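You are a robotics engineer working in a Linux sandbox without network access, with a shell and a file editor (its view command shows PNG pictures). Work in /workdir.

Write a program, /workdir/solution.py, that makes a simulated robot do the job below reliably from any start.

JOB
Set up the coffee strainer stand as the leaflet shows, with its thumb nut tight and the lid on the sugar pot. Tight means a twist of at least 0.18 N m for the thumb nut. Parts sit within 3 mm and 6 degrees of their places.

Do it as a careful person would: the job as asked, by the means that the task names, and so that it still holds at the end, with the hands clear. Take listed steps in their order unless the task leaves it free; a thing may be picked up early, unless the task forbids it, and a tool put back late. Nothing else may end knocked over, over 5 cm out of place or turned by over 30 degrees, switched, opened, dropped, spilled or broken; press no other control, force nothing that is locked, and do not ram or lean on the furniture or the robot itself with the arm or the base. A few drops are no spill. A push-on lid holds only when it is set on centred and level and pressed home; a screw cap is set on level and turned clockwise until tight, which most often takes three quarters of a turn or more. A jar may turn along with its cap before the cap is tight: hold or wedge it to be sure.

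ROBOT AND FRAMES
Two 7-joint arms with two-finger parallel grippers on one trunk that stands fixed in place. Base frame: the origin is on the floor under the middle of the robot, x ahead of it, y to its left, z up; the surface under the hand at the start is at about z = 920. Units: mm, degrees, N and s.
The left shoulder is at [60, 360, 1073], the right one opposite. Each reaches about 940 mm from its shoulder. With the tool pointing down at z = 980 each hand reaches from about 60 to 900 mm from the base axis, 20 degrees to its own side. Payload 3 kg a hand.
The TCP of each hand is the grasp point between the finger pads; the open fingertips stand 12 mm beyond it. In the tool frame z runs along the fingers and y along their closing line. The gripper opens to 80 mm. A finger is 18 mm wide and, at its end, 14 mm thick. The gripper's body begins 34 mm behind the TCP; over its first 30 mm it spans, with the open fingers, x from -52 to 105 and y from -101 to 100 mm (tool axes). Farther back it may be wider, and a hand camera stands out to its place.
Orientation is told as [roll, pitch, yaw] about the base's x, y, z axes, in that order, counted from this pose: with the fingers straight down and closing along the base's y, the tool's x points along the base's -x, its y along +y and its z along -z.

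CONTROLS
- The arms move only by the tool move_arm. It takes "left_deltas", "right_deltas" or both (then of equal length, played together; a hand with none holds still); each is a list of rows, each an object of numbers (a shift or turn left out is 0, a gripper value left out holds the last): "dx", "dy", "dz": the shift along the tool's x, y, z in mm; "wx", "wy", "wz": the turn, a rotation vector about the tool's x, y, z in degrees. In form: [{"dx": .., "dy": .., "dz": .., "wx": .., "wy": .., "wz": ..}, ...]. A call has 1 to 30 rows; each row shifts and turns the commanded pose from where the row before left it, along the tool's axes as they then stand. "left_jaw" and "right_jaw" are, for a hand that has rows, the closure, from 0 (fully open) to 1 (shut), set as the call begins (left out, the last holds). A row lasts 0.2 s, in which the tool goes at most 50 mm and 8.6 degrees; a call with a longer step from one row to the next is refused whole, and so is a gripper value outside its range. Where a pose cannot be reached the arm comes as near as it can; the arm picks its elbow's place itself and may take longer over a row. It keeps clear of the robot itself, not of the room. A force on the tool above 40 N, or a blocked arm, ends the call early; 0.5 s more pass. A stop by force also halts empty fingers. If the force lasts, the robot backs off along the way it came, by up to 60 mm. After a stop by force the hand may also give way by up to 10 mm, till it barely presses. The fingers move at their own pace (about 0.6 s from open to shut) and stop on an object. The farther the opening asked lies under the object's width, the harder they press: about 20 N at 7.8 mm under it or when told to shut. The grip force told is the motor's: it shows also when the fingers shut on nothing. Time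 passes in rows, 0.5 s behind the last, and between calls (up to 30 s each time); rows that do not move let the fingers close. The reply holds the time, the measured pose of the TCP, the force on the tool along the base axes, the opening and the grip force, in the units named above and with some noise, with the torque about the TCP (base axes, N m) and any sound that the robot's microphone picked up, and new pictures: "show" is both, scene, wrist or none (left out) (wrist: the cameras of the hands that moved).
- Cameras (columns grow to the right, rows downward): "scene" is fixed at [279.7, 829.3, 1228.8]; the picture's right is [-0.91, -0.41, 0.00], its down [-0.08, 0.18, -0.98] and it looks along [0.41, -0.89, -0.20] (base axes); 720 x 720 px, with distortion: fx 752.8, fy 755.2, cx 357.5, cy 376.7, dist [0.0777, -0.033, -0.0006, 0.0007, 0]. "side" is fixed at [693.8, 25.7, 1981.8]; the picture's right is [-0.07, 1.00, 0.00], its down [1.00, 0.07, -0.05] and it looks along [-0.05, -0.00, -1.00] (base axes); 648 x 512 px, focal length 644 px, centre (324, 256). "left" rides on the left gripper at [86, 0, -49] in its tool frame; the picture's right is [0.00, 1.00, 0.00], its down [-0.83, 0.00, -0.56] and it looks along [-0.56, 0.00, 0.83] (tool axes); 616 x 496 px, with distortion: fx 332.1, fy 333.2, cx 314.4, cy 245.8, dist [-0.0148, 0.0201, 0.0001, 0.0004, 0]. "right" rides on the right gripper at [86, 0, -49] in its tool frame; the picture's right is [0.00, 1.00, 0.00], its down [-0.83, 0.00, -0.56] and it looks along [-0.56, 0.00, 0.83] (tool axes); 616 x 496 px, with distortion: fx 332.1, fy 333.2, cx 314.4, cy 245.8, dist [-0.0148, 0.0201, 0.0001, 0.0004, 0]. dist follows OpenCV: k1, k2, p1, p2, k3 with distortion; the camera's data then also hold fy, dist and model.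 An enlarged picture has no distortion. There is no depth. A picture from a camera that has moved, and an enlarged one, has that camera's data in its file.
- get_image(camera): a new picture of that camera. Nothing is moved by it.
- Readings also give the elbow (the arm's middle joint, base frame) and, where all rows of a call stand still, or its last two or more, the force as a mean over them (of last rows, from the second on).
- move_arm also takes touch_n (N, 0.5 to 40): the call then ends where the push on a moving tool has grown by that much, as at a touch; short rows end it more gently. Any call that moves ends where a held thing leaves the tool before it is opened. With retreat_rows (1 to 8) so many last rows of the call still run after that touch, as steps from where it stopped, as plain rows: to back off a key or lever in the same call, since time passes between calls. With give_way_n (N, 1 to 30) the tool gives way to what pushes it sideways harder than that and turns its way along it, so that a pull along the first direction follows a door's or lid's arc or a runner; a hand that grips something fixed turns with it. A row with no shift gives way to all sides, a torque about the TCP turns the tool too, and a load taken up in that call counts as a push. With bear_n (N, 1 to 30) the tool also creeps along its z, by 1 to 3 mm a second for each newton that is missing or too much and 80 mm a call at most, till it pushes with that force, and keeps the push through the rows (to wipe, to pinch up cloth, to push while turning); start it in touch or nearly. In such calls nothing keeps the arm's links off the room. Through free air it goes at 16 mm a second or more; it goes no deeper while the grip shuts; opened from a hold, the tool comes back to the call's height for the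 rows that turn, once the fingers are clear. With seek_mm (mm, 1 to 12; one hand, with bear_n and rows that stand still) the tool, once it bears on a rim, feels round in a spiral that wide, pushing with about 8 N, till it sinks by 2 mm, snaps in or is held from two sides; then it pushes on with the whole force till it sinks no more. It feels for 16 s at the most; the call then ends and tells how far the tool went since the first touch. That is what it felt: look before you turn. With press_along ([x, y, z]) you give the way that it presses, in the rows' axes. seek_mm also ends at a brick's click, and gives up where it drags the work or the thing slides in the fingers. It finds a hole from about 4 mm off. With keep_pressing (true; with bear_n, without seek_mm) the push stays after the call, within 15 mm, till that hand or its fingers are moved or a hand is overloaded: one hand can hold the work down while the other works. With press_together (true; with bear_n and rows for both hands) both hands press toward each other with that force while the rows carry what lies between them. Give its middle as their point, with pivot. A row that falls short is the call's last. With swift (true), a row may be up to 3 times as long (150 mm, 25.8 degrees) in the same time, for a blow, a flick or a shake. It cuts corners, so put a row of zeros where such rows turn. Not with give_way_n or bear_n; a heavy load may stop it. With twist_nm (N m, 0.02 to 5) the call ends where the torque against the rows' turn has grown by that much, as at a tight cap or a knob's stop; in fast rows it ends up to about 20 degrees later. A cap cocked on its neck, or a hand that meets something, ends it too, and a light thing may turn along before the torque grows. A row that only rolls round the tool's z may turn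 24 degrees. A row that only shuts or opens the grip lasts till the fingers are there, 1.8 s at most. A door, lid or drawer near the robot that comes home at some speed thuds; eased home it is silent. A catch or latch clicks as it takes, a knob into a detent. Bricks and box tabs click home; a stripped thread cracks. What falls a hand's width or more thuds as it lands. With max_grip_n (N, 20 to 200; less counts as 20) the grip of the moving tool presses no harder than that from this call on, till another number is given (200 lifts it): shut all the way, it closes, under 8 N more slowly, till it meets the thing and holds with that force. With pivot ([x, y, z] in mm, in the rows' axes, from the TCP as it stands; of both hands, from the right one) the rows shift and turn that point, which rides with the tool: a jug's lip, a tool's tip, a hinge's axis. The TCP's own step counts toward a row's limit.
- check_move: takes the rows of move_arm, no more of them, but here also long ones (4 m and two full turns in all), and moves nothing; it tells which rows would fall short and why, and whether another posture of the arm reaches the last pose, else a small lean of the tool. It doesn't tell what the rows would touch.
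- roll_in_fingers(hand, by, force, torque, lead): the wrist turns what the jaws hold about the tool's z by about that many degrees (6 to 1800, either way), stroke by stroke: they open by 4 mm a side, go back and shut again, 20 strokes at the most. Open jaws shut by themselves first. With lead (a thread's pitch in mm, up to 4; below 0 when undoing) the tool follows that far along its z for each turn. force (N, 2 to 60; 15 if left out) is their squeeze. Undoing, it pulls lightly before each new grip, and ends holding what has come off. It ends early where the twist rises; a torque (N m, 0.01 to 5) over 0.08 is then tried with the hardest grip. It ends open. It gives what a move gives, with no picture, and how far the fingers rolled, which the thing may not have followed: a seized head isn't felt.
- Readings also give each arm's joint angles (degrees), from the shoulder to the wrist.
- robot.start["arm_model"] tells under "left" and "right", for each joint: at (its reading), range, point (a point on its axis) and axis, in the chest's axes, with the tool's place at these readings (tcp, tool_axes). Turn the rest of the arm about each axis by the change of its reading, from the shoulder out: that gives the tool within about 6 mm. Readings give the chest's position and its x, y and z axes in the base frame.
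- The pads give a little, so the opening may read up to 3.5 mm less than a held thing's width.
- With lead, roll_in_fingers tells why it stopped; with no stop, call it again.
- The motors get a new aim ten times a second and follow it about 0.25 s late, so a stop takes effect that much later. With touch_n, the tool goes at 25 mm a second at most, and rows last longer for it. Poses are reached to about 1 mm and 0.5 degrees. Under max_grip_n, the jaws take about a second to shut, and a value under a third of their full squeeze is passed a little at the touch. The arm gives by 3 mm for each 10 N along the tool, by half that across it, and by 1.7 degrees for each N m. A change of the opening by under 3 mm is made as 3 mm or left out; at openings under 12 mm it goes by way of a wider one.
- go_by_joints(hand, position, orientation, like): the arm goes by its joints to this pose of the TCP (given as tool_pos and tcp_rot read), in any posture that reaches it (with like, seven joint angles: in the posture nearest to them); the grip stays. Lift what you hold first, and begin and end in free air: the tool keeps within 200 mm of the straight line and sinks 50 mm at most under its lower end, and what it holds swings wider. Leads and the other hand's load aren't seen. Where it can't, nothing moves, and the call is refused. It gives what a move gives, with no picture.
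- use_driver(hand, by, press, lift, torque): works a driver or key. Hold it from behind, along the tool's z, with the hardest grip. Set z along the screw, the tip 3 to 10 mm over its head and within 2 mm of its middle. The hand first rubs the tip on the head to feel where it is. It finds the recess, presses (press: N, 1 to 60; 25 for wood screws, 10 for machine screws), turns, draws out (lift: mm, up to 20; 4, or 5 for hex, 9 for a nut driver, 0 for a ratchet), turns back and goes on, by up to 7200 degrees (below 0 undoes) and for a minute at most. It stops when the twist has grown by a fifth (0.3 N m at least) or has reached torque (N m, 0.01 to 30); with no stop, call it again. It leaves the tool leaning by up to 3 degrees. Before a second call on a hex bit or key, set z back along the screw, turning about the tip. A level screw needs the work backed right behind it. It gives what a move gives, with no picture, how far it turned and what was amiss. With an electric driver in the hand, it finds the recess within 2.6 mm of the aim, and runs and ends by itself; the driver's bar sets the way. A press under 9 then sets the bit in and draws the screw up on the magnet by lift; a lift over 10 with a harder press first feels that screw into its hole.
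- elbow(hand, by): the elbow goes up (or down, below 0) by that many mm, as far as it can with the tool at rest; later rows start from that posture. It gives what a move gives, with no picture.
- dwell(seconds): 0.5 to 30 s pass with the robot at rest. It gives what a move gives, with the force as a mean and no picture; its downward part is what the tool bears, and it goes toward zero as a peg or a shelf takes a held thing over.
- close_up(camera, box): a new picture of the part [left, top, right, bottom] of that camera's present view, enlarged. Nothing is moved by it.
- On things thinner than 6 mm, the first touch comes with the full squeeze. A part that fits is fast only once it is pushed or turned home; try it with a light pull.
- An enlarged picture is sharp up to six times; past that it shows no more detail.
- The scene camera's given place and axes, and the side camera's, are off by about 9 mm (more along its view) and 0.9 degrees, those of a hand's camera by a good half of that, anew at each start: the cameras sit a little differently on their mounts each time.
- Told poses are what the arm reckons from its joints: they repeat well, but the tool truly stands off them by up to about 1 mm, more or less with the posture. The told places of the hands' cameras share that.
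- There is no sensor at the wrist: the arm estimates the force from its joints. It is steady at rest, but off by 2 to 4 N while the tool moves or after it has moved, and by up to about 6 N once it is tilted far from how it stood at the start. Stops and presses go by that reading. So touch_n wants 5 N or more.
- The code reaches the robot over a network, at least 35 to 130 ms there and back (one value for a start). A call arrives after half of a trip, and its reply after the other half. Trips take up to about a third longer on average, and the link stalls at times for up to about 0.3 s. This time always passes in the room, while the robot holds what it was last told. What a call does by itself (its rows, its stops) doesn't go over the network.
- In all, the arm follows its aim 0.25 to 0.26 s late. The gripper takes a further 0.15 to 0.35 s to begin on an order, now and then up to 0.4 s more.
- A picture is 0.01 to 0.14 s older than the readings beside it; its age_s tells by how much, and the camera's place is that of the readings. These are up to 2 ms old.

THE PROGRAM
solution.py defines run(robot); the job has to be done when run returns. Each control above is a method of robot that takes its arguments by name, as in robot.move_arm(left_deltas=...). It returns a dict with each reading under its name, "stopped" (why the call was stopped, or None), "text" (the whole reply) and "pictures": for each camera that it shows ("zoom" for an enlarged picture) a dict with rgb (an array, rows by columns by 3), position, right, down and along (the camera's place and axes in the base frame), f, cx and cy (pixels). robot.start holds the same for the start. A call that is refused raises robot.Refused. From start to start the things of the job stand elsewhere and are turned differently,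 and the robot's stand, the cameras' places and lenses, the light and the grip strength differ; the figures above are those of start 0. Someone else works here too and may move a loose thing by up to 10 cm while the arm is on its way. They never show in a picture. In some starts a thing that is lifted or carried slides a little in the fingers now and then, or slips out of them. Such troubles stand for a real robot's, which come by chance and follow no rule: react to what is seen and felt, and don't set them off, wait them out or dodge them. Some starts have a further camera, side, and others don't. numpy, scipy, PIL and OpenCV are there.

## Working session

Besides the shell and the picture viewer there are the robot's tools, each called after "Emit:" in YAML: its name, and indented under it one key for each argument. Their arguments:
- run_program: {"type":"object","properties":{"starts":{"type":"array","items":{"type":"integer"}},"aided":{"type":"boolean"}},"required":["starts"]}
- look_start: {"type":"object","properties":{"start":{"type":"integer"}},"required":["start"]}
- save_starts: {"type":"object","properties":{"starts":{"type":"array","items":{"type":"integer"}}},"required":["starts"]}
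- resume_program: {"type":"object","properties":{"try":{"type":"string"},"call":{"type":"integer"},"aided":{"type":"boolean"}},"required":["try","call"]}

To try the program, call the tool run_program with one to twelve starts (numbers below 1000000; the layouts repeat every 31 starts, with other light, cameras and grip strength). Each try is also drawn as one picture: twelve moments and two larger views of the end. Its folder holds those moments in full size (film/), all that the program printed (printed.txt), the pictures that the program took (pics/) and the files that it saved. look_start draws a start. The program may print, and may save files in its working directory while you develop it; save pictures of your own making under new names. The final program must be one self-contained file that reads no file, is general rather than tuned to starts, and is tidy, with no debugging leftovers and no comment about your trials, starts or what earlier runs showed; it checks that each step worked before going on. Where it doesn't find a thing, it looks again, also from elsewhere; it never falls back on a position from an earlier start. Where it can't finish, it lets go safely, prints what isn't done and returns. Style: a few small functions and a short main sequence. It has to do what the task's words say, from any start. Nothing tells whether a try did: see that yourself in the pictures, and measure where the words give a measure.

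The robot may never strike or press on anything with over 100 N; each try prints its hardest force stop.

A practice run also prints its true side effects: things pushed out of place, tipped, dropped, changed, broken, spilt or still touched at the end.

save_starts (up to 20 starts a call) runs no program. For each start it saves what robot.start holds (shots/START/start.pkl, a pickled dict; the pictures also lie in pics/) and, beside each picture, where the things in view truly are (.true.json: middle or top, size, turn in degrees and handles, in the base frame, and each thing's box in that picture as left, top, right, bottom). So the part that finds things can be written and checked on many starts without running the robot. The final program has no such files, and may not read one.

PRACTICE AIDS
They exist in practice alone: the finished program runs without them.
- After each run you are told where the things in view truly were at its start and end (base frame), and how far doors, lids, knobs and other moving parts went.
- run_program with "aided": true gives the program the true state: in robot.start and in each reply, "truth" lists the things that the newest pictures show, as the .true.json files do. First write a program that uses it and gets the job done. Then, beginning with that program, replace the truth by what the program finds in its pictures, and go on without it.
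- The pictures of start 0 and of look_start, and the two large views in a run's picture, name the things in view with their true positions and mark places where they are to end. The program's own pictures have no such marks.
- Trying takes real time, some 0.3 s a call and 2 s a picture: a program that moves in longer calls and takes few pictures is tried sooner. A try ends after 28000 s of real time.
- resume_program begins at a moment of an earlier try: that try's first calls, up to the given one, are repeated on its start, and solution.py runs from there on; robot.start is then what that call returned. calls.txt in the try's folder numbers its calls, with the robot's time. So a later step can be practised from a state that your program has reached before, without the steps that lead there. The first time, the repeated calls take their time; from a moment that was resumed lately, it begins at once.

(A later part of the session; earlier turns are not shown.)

View /workdir/dev/m.png

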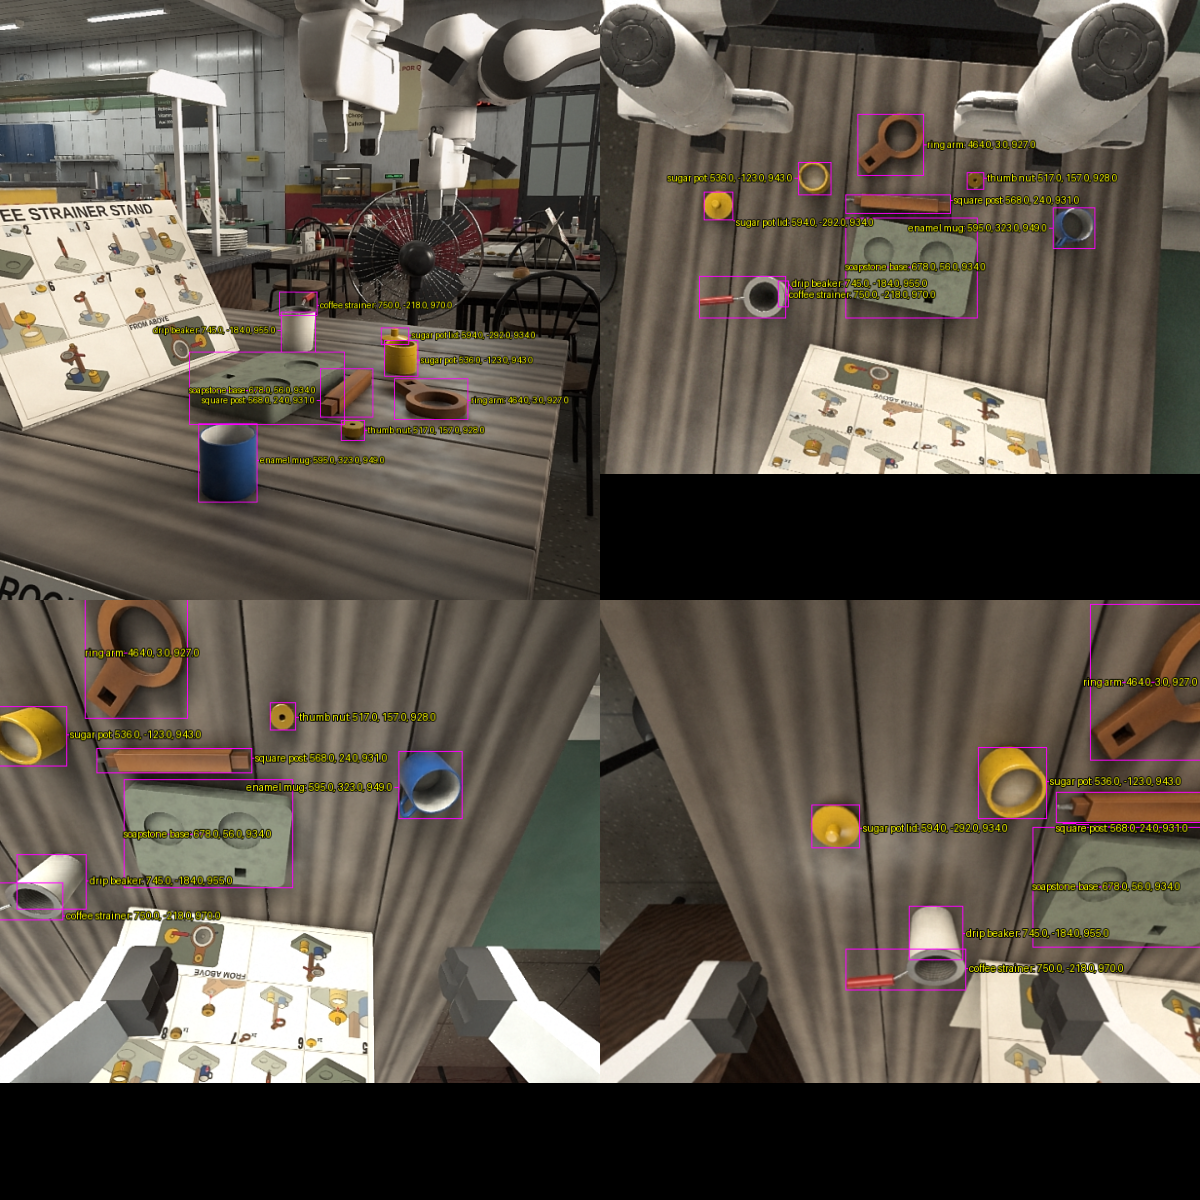

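```bash
cd /workdir; cat > /tmp/a.py <<'E'
import pickle,numpy as np,re,glob,json
for i in range(0,31,3):
    s=pickle.load(open(f'shots/{i}/start.pkl','rb'))
    c=s['pictures']['left']; print(i,c['rgb'].shape,c['f'],c.get('fy'),c['cx'],c['cy'],c.get('dist'),c.get('model'))
print(list(s)); print(list(c))
print(s['arm_model']['left'])
for f in glob.glob('shots/7/pics/*.true.json'):
    for t in json.load(open(f))['things']:
        if 'leaf' in t['name']: print(t)
E
python3 /tmp/a.py; grep -h -- '->' runs/0{08,09,10,11,12}_start0/printed.txt | head -5; tail -30 runs/015_start0/printed.txt | cut -c1-250; ls runs/015_start0
```

```text
0 (496, 616, 3) 332.1 333.2 314.4 245.8 [-0.0148  0.0201  0.0001  0.0004  0.    ] radial
3 (496, 616, 3) 332.1 333.2 314.4 245.8 [-0.0148  0.0201  0.0001  0.0004  0.    ] radial
6 (496, 616, 3) 332.1 333.2 314.4 245.8 [-0.0148  0.0201  0.0001  0.0004  0.    ] radial
9 (496, 616, 3) 332.1 333.2 314.4 245.8 [-0.0148  0.0201  0.0001  0.0004  0.    ] radial
12 (496, 616, 3) 332.1 333.2 314.4 245.8 [-0.0148  0.0201  0.0001  0.0004  0.    ] radial
15 (496, 616, 3) 332.1 333.2 314.4 245.8 [-0.0148  0.0201  0.0001  0.0004  0.    ] radial
18 (496, 616, 3) 332.1 333.2 314.4 245.8 [-0.0148  0.0201  0.0001  0.0004  0.    ] radial
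21 (496, 616, 3) 332.1 333.2 314.4 245.8 [-0.0148  0.0201  0.0001  0.0004  0.    ] radial
24 (496, 616, 3) 332.1 333.2 314.4 245.8 [-0.0148  0.0201  0.0001  0.0004  0.    ] radial
27 (496, 616, 3) 332.1 333.2 314.4 245.8 [-0.0148  0.0201  0.0001  0.0004  0.    ] radial
30 (496, 616, 3) 332.1 333.2 314.4 245.8 [-0.0148  0.0201  0.0001  0.0004  0.    ] radial
['stopped', 'text', 'time_s', 'left_tool_pos', 'left_tcp_rot', 'left_wrist_force', 'left_wrist_torque', 'left_finger_gap', 'left_finger_force', 'left_joint angles', 'left_elbow', 'right_tool_pos', 'right_tcp_rot', 'right_wrist_force', 'right_wrist_torque', 'right_finger_gap', 'right_finger_force', 'right_joint angles', 'right_elbow', 'chest position', 'chest axes', 'pictures', 'arm_model']
['position', 'right', 'down', 'along', 'f', 'cx', 'cy', 'fy', 'dist', 'model', 'age_s', 'rgb']
{'at': [7.25, -14.31, 4.97, 118.98, 1.26, 75.27, 11.78], 'range': [[-164.0, 164.0], [-99.0, 99.0], [-164.0, 164.0], [6.0, 174.0], [-164.0, 164.0], [-33.0, 179.0], [-209.0, 119.0]], 'point': [[60.0, 360.0, 0.0], [60.0, 360.0, 0.0], [-17.5, 369.8, 306.2], [60.6, 352.7, 326.5], [444.4, 271.1, 308.7], [444.4, 271.1, 308.7], [530.6, 253.2, 201.7]], 'axis': [[0.0, 0.0, -1.0], [0.1262, 0.992, 0.0], [0.2451, -0.0312, -0.969], [0.209, 0.9777, 0.0214], [-0.9469, 0.1968, 0.2541], [0.2035, 0.9791, 0.0001], [-0.0002, -0.0001, 1.0]], 'slides': [False, False, False, False, False, False, False], 'tcp': [530.6, 253.2, 101.7], 'tool_axes': [[-1.0, -0.0007, -0.0002], [-0.0007, 1.0, 0.0001], [0.0002, 0.0001, -1.0]]}
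{'name': 'coffee stand leaflet', 'centre': [944.0, 60.0, 1053.0], 'size': [420.0, 193.0, 265.0], 'yaw': -84.0, 'tilt': 0, 'foot_top_z': [920.0, 1185.0], 'box': [404, 0, 648, 249]}
{'name': 'coffee stand leaflet', 'centre': [944.0, 60.0, 1053.0], 'size': [420.0, 193.0, 265.0], 'yaw': -84.0, 'tilt': 0, 'foot_top_z': [920.0, 1185.0], 'box': [-8, 636, 550, 757]}
{'name': 'coffee stand leaflet', 'centre': [944.0, 60.0, 1053.0], 'size': [420.0, 193.0, 265.0], 'yaw': -84.0, 'tilt': 0, 'foot_top_z': [920.0, 1185.0], 'box': [372, 257, 637, 508]}
{'name': 'coffee stand leaflet', 'centre': [944.0, 60.0, 1053.0], 'size': [420.0, 193.0, 265.0], 'yaw': -84.0, 'tilt': 0, 'foot_top_z': [920.0, 1185.0], 'box': [-7, 253, 320, 508]}
go [ 450 -450 1250] -> right [449.2, -449.7, 1250.4] [0.2, -0.1, 0.1] F [0.2, -0.7, -0.6] T [0.14, -0.05, 0.01] gap 80.0 0.0 q [-1.1, -28.5, -9.0, 120.4, -4.1, 87.7, -8.9] t 1.8 
go [ 568.8   -5.6 1057. ] -> left [568.4, -6.3, 1057.2] [-0.1, 39.8, -89.9] F [1.3, -0.3, -0.8] T [-0.07, 0.2, 0.21] gap 28.1 0.0 q [31.7, 35.1, 19.4, 72.6, -36.1, 105.7, -38.9] t 5.1 
go [568.8  -5.6 977. ] -> left [568.4, -5.0, 977.2] [-0.1, 40.2, -90.3] F [0.8, 0.3, 1.3] T [-0.4, 0.22, 0.26] gap 28.1 0.0 q [31.1, 38.4, 18.8, 78.8, -36.8, 97.6, -34.9] t 6.1 
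go [568.8  -5.6 977. ] -> left [569.6, -5.1, 976.4] [-0.2, 40.1, -89.9] F [1.2, 0.8, 0.3] T [-0.3, 0.13, 0.32] gap 28.1 0.0 q [31.1, 38.7, 18.7, 78.3, -36.5, 97.8, -34.7] t 6.9 
go [568.8  -5.6 977. ] -> left [568.6, -6.2, 977.2] [0.4, 40.0, -89.9] F [0.1, 0.6, 0.3] T [-0.26, 0.07, 0.18] gap 28.1 0.1 q [31.1, 38.3, 18.8, 79.0, -36.7, 97.3, -34.5] t 7.7 
go [ 729.6   90.  1119.5] -> left [728.9, 90.1, 1118.6] [0.1, 0.4, 0.3] F [1.3, -0.1, 1.7] T [-0.19, 0.2, -0.06] gap 41.2 0.1 q [20.8, 33.6, 1.9, 63.3, -1.0, 83.5, 22.8] t 281.0 
[(1118.6, 3.4), (1118.5, 5.6), (1118.5, 7.3), (1118.5, 8.7), (1118.5, 10.4), (1118.5, 10.3), (1118.4, 11.9), (1117.7, 11.8), (1116.5, 11.6), (1115.7, 12.2), (1115.0, 12.5), (1113.4, 11.2)]
[(1113.4, 11.4), (1113.4, 11.5), (1113.4, 11.3), (1113.4, 11.4)]
go [ 729.6   90.  1113.5] -> left [729.6, 90.4, 1107.2] [0.3, 0.2, 20.0] F [0.8, -1.9, 1.6] T [-0.04, -0.1, -0.16] gap 42.1 3.2 q [22.5, 33.5, -0.8, 65.2, 0.4, 81.7, 41.7] t 300.4 
0.5 T [-0.09, -0.1, -0.12, 0.02, 0.05, 0.01, 0.0, 0.09, -0.01, 0.04, -0.05, -0.02, -0.03, -0.09, -0.19, -0.19] -0.028
  gap [40.9, 40.5, 40.5, 40.5, 40.5, 40.5, 40.5, 40.5, 40.5, 40.5, 40.5, 40.5, 40.5, 40.5, 40.5, 40.5]
go [ 729.6   90.  1113.5] -> left [729.5, 90.8, 1112.6] [-0.2, 0.0, 20.2] F [1.0, -1.1, 0.6] T [0.15, 0.07, -0.12] gap 40.5 0.2 q [22.3, 33.0, -0.6, 65.3, 0.5, 81.6, 41.9] t 316.4 
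1 T [-0.2, 0.0, -0.05, 0.0, -0.03, -0.07, 0.02, -0.03, -0.01, 0.07, 0.01, 0.21, 0.22, 0.18, -0.03, 0.01] 0.042
  gap [26.0, 26.0, 26.0, 26.2, 26.5, 26.7, 26.7, 26.7, 26.5, 26.2, 26.0, 26.0, 26.0, 26.2, 26.5, 26.7]
go [ 729.6   90.  1113.5] -> left [729.3, 90.9, 1112.8] [0.1, 0.0, 20.4] F [1.4, -1.0, 1.2] T [0.14, -0.14, -0.18] gap 39.6 0.0 q [22.3, 33.1, -0.6, 65.0, 0.2, 81.9, 42.2] t 333.4 
0.5 T [0.01, 0.01, -0.03, -0.01, 0.06, -0.01, -0.03, -0.09, -0.01, -0.06, -0.09, 0.0, -0.03, -0.11, -0.07, -0.03] -0.037
  gap [39.6, 39.6, 39.6, 39.6, 39.6, 39.6, 39.6, 39.6, 39.6, 39.6, 39.6, 39.6, 39.6, 39.6, 39.6, 39.6]
go [ 729.6   90.  1113.5] -> left [729.5, 89.9, 1113.5] [0.0, 0.0, 20.0] F [0.6, -0.2, 0.5] T [-0.1, 0.23, -0.08] gap 39.6 0.0 q [22.2, 33.2, -0.3, 64.8, 0.2, 82.0, 41.9] t 349.0 
1 T [0.01, 0.05, 0.22, 0.2, 0.17, 0.0, 0.02, -0.07, -0.06, -0.04, 0.01, -0.06, 0.18, 0.17, 0.09, 0.06] 0.052
  gap [26.0, 25.8, 25.8, 26.0, 26.2, 26.5, 26.5, 26.5, 26.5, 26.2, 26.0, 25.8, 25.8, 26.0, 26.2, 26.5]
   TRUTH {'name': 'square post', 'centre': [730.0, 90.0, 1019.0], 'yaw': -9.0, 'tilt': 0, 'foot_top_z': [927.0, 1111.0]}
   TRUTH {'name': 'thumb nut', 'centre': [730.0, 90.0, 1105.0], 'yaw': -33.0, 'tilt': 0, 'foot_top_z': [1097.0, 1113.0]}
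calls.txt
film
film.png
pics
printed.txt
solution.py
```

```bash
cd /workdir; cat > /tmp/a.py <<'E'
import re,glob,numpy as np,ast
from scipy.spatial.transform import Rotation as Rot
from numpy.linalg import norm
np.set_printoptions(suppress=True,linewidth=160,precision=0)
unit=lambda v:v/norm(v)
def model(h,p,R):
    S=np.array([60,360 if h=='left' else -360,1073.]); z=R[:,2]; fl=p-207*z; fore=unit(fl-S)
    for _ in range(8):
        u=unit(fore-fore@z*z); W=fl-88*u; d=norm(W-S); e=(W-S)/d
        side=unit(np.cross([0,0,1],e)); up=np.cross(e,side)
        b=np.arccos(np.clip((d*d+392.8**2-326.6**2)/(2*d*392.8),-1,1))-np.radians(12.1)
        fore=e*np.cos(b)-up*np.sin(b)
    q6=np.degrees(np.arccos(fore@z)); q5=np.degrees(np.arctan2(np.cross(z,u)@np.cross(fore,side),-np.cross(z,u)@side))
    q7=np.degrees(np.arctan2(u@R[:,1],-u@R[:,0]))
    return d,q5,q6,q7
seen=set()
for f in sorted(glob.glob('runs/*/printed.txt')):
    for l in open(f):
        m=re.search(r'-> (left|right) (\[.*?\]) (\[.*?\]) .* q (\[.*?\])',l)
        if m:
            h=m[1]; p,r,q=[np.array(ast.literal_eval(m[k])) for k in (2,3,4)]
            key=(h,*np.round(p/60),*np.round(r/20))
            if key in seen: continue
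            seen.add(key)
            R=Rot.from_euler('xyz',r,degrees=True).as_matrix()@np.diag([-1.,1,-1])
            print(h,p,r,'q',q,'model',np.array(model(h,p,R)))
E
python3 /tmp/a.py | head -70
```

```text
right [ 500. -350. 1250.] [ 0. -0.  0.] q [  2. -21.  -1. 115.  -0.  86.   1.] model [520.  -0. 111.   1.]
left [ 719.   61. 1232.] [-0. -5.  0.] q [21. 39. 10. 39. -9. 98. 27.] model [715.  -2. 122. -24.]
left [ 716.   59. 1216.] [ 0. -1.  0.] q [ 22.  46.   9.  28.  -7. 106.  26.] model [720.  -1. 130. -25.]
left [ 648.   64. 1116.] [ -0.  14. -50.] q [ 20.  30.  11.  68. -10.  96. -19.] model [673.  -6. 119.  24.]
left [ 649.   36. 1115.] [ 0. 14. 50.] q [24. 24.  1. 79. 13. 82. 73.] model [647.  14. 105. -78.]
left [ 653.   30. 1116.] [ 6. 20. -7.] q [ 27.  53.   6.  28.  -2. 119.  22.] model [719.   3. 143. -23.]
left [ 597.   50. 1104.] [ 0. -1.  0.] q [24. 11.  6. 99. -2. 69. 31.] model [581.  -0.  93. -30.]
left [ 660.  112. 1105.] [ -0.  -1. -90.] q [ 12.  17.  11.  91.  -3.  72. -66.] model [610.   1.  96.  68.]
right [ 500. -400. 1250.] [0. 0. 0.] q [  0. -21.  -5. 114.  -2.  87.  -4.] model [522.  -0. 111.  -5.]
left [ 804.   38. 1085.] [ -0. -10.  -4.] q [22. 59.  7. 26. -9. 85. 21.] model [719.  -3. 109. -19.]
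left [ 644.   53. 1087.] [  0.  14. -20.] q [22. 30.  8. 71. -2. 93.  9.] model [667.   2. 117.  -7.]
left [ 634.   21. 1085.] [ 0.  4. 60.] q [30. 21. -1. 88.  5. 71. 88.] model [618.   4.  95. -90.]
left [ 656.   82. 1084.] [  -0.    4. -101.] q [ 13.  20.  16.  90. -10.  72. -70.] model [614.  -4.  96.  75.]
left [ 554.   50. 1076.] [ -0. -16.   1.] q [ 21.  -0.  13. 122. -12.  45.  42.] model [485. -10.  69. -38.]
left [ 605.  100. 1016.] [ 0. 29. -1.] q [14. 31. 11. 81.  6. 95. 23.] model [640.  11. 120. -24.]
left [ 604.  -50. 1016.] [ 0. 29.  0.] q [ 25.  50.  14.  51.   7. 104.  37.] model [703.  19. 128. -40.]
left [ 503.  -13. 1035.] [ -0.  29. -20.] q [24. 26. 17. 86.  3. 96. 20.] model [625.   9. 120. -19.]
left [ 447.   42. 1041.] [  0. -11. -60.] q [ 21. -11.  18. 138.  11.  43. -29.] model [409.   4.  66.  23.]
left [ 552.  156. 1016.] [-0. 29.  0.] q [ 11.  18.   9. 101.   7.  89.  18.] model [573.  10. 113. -20.]
left [ 476.  157. 1013.] [  0. -21.  -0.] q [ 11. -18.  16. 152. -11.  26.  36.] model [333. -13.  51. -35.]
left [ 629.  323. 1065.] [-1. 29. -0.] q [  4.  24.  -1.  84.   2. 101.   2.] model [631.   2. 125.  -3.]
left [ 544.  282. 1048.] [  0. -21.  40.] q [  8. -13.   5. 141. -24.  42.  70.] model [392. -19.  65. -62.]
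left [ 500.  400. 1249.] [-0.  0. -0.] q [ 13. -21. -14. 114.  -5.  87.  -1.] model [522.   0. 111.   5.]
right [ 600.  -10. 1097.] [-0. -1. 30.] q [19. 16. 16. 94. -5. 70.  6.] model [599.   0.  94.   3.]
right [ 571.   50. 1097.] [ -0.  -1. -30.] q [29. 18. 11. 91. -4. 71. 71.] model [612.   1.  95.  69.]
right [ 629.  -36. 1096.] [  0.  -1. 100.] q [ 10.  19.  22.  91.  -7.  71. -66.] model [611.  -1.  95. -70.]
right [ 571. -123. 1054.] [ 0. 29.  0.] q [13. 21.  9. 91.  8. 95. 21.] model [611. -12. 119.  23.]
right [ 478. -123. 1044.] [  0. -21.   0.] q [ 15. -18.  16. 147. -11.  32.  40.] model [361.  14.  56.  39.]
right [ 629. -291. 1039.] [-0. 30.  0.] q [ 6. 25. -0. 86.  3. 98.  5.] model [627.  -3. 123.   7.]
right [ 512. -292. 1021.] [  0. -31.  -0.] q [  2. -20.   6. 160. -13.  10.  20.] model [289.   9.  34.  15.]
right [ 756. -218. 1101.] [ 0. 14.  0.] q [  9.  51.   3.  34.   0. 108.  12.] model [718.  -3. 133.  12.]
right [ 651. -236. 1085.] [  0. -31.  10.] q [  8.  -2.   4. 131.  -2.  21.   4.] model [447.   2.  45.   3.]
left [ 560.  150. 1130.] [ 0. -0. 22.] q [ 12.  -3.  11. 113.   0.  70.  45.] model [526.  -0.  94. -45.]
left [ 560.  150. 1130.] [ -0.   0. -68.] q [ 14.  -3.   9. 113.   1.  70. -46.] model [527.   0.  94.  45.]
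left [ 560.  151. 1130.] [ -0.   0. -68.] q [ 14.  -3.   9. 113.   1.  70. -45.] model [526.   0.  94.  45.]
left [ 560.  150. 1099.] [-0.  0.  0.] q [ 12.  -2.  10. 117.   1.  65.  23.] model [511.   0.  89. -23.]
right [ 450. -450. 1250.] [ 0. -0.  0.] q [ -1. -28.  -9. 120.  -4.  88.  -9.] model [494.  -0. 112. -13.]
left [ 568.  -12. 1058.] [ -0.  40. -90.] q [ 32.  36.  19.  70. -36. 107. -39.] model [663. -32. 124.  55.]
left [570. -12. 963.] [  0.  40. -90.] q [ 32.  40.  19.  78. -37.  96. -34.] model [644. -29. 114.  49.]
left [569. -12. 963.] [  0.  40. -90.] q [ 32.  40.  19.  78. -37.  97. -34.] model [644. -29. 114.  49.]
left [ 624.   91. 1145.] [ -0. -50.  -7.] q [ 10.  -4.  12. 127. -56.  14.  66.] model [443. -30.  32. -39.]
left [ 724.   90. 1115.] [ -0. -50.  -7.] q [  9.  14.  11. 110. -58.  14.  64.] model [519. -25.  30. -33.]
left [ 724.   91. 1082.] [  0. -50.  -7.] q [ 12.  16.   7. 110. -69.  11.  75.] model [513. -29.  26. -37.]
left [ 725.   91. 1052.] [  0. -50.  -7.] q [ 13.  19.   5. 109. -75.  10.  81.] model [511. -31.  23. -39.]
left [568.  -5. 977.] [ -0.  40. -90.] q [ 31.  38.  19.  79. -37.  98. -35.] model [641. -30. 115.  50.]
left [ 569.   -5. 1086.] [ -0.  40. -90.] q [ 33.  34.  18.  69. -36. 109. -41.] model [666. -33. 126.  57.]
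right [ 450. -450. 1250.] [ 0. -0.  0.] q [ -1. -28.  -9. 120.  -4.  88.  -9.] model [495.  -0. 112. -13.]
left [ 618.   91. 1122.] [ -0. -50.  -6.] q [ 10.  -3.  13. 128. -65.  13.  76.] model [432. -33.  29. -43.]
left [ 718.   91. 1031.] [ -0. -50.  -6.] q [ 13.  20.   6. 109. -86.  10.  92.] model [503. -36.  20. -44.]
left [ 638.   92. 1108.] [ -0. -50.  -6.] q [ 12.   2.   9. 125. -70.  12.  79.] model [444. -34.  27. -44.]
left [ 494.  -26. 1135.] [  0.   0. -46.] q [ 25.   4.  17. 104.  -1.  72.  -3.] model [562.  -0.  96.   4.]
left [494. -28. 964.] [ -0.  -0. -45.] q [ 25.  13.  17. 118.  -5.  49.  -0.] model [503.   0.  73.   4.]
left [ 724.   91. 1157.] [ 0.  0. -7.] q [18. 34.  7. 57. -4. 89. 17.] model [694.  -0. 113. -15.]
left [ 725.   90. 1098.] [ 0.  0. -7.] q [17. 32.  7. 69. -4. 79. 17.] model [671.  -0. 103. -15.]
left [ 551.  150. 1160.] [ 0.  0. -0.] q [ 16.  -5.   7. 111.   0.  74.  22.] model [535.  -0.  98. -23.]
left [518. 157. 967.] [-0.  0.  0.] q [ 16.   0.   8. 135.   0.  45.  24.] model [425.   0.  69. -24.]
left [ 517.  157. 1155.] [0. 0. 0.] q [ 15. -11.   8. 118.   2.  73.  23.] model [505.  -0.  97. -24.]
left [ 730.   90. 1160.] [-0. -0.  0.] q [17. 35.  8. 55. -4. 90. 24.] model [698.   0. 114. -22.]
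left [ 728.   90. 1119.] [  0.  -0. -22.] q [15. 33. 11. 65. -6. 82.  3.] model [680.   0. 106.   0.]
left [ 727.   90. 1120.] [  0.  -0. -44.] q [ 13.  33.  14.  65.  -8.  82. -19.] model [680.  -0. 106.  22.]
left [ 728.   90. 1120.] [  0.  -0. -66.] q [ 11.  34.  17.  65.  -9.  83. -40.] model [680.   0. 107.  44.]
left [ 728.   90. 1120.] [  0.  -0. -88.] q [  9.  34.  20.  65. -11.  83. -61.] model [680.  -0. 106.  66.]
left [ 726.   90. 1118.] [ -1.  -0. -88.] q [ 12.  34.  16.  64.  -8.  84. -62.] model [682.   1. 108.  66.]
left [ 727.   89. 1116.] [  -1.   -0. -118.] q [ 10.  35.  19.  63. -10.  85. -92.] model [684.   0. 108.  96.]
left [ 727.   89. 1115.] [  -1.   -1. -148.] q [   8.   36.   23.   62.  -13.   85. -120.] model [685.   0. 109. 126.]
left [ 728.   89. 1115.] [  -0.   -1. -178.] q [   5.   37.   28.   62.  -16.   86. -149.] model [685.   0. 109. 156.]
left [ 728.   89. 1116.] [  -1.   -0. -102.] q [ 12.  35.  16.  62.  -9.  85. -76.] model [685.   1. 109.  80.]
left [ 730.   90. 1107.] [ 0.  0. 20.] q [22. 34. -1. 65.  0. 82. 42.] model [680.  -0. 106. -42.]
left [ 730.   91. 1113.] [-0.  0. 20.] q [22. 33. -1. 65.  0. 82. 42.] model [679.   0. 106. -42.]
left [ 730.   90. 1114.] [ 0.  0. 20.] q [22. 33. -0. 65.  0. 82. 42.] model [681.   0. 106. -42.]
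```

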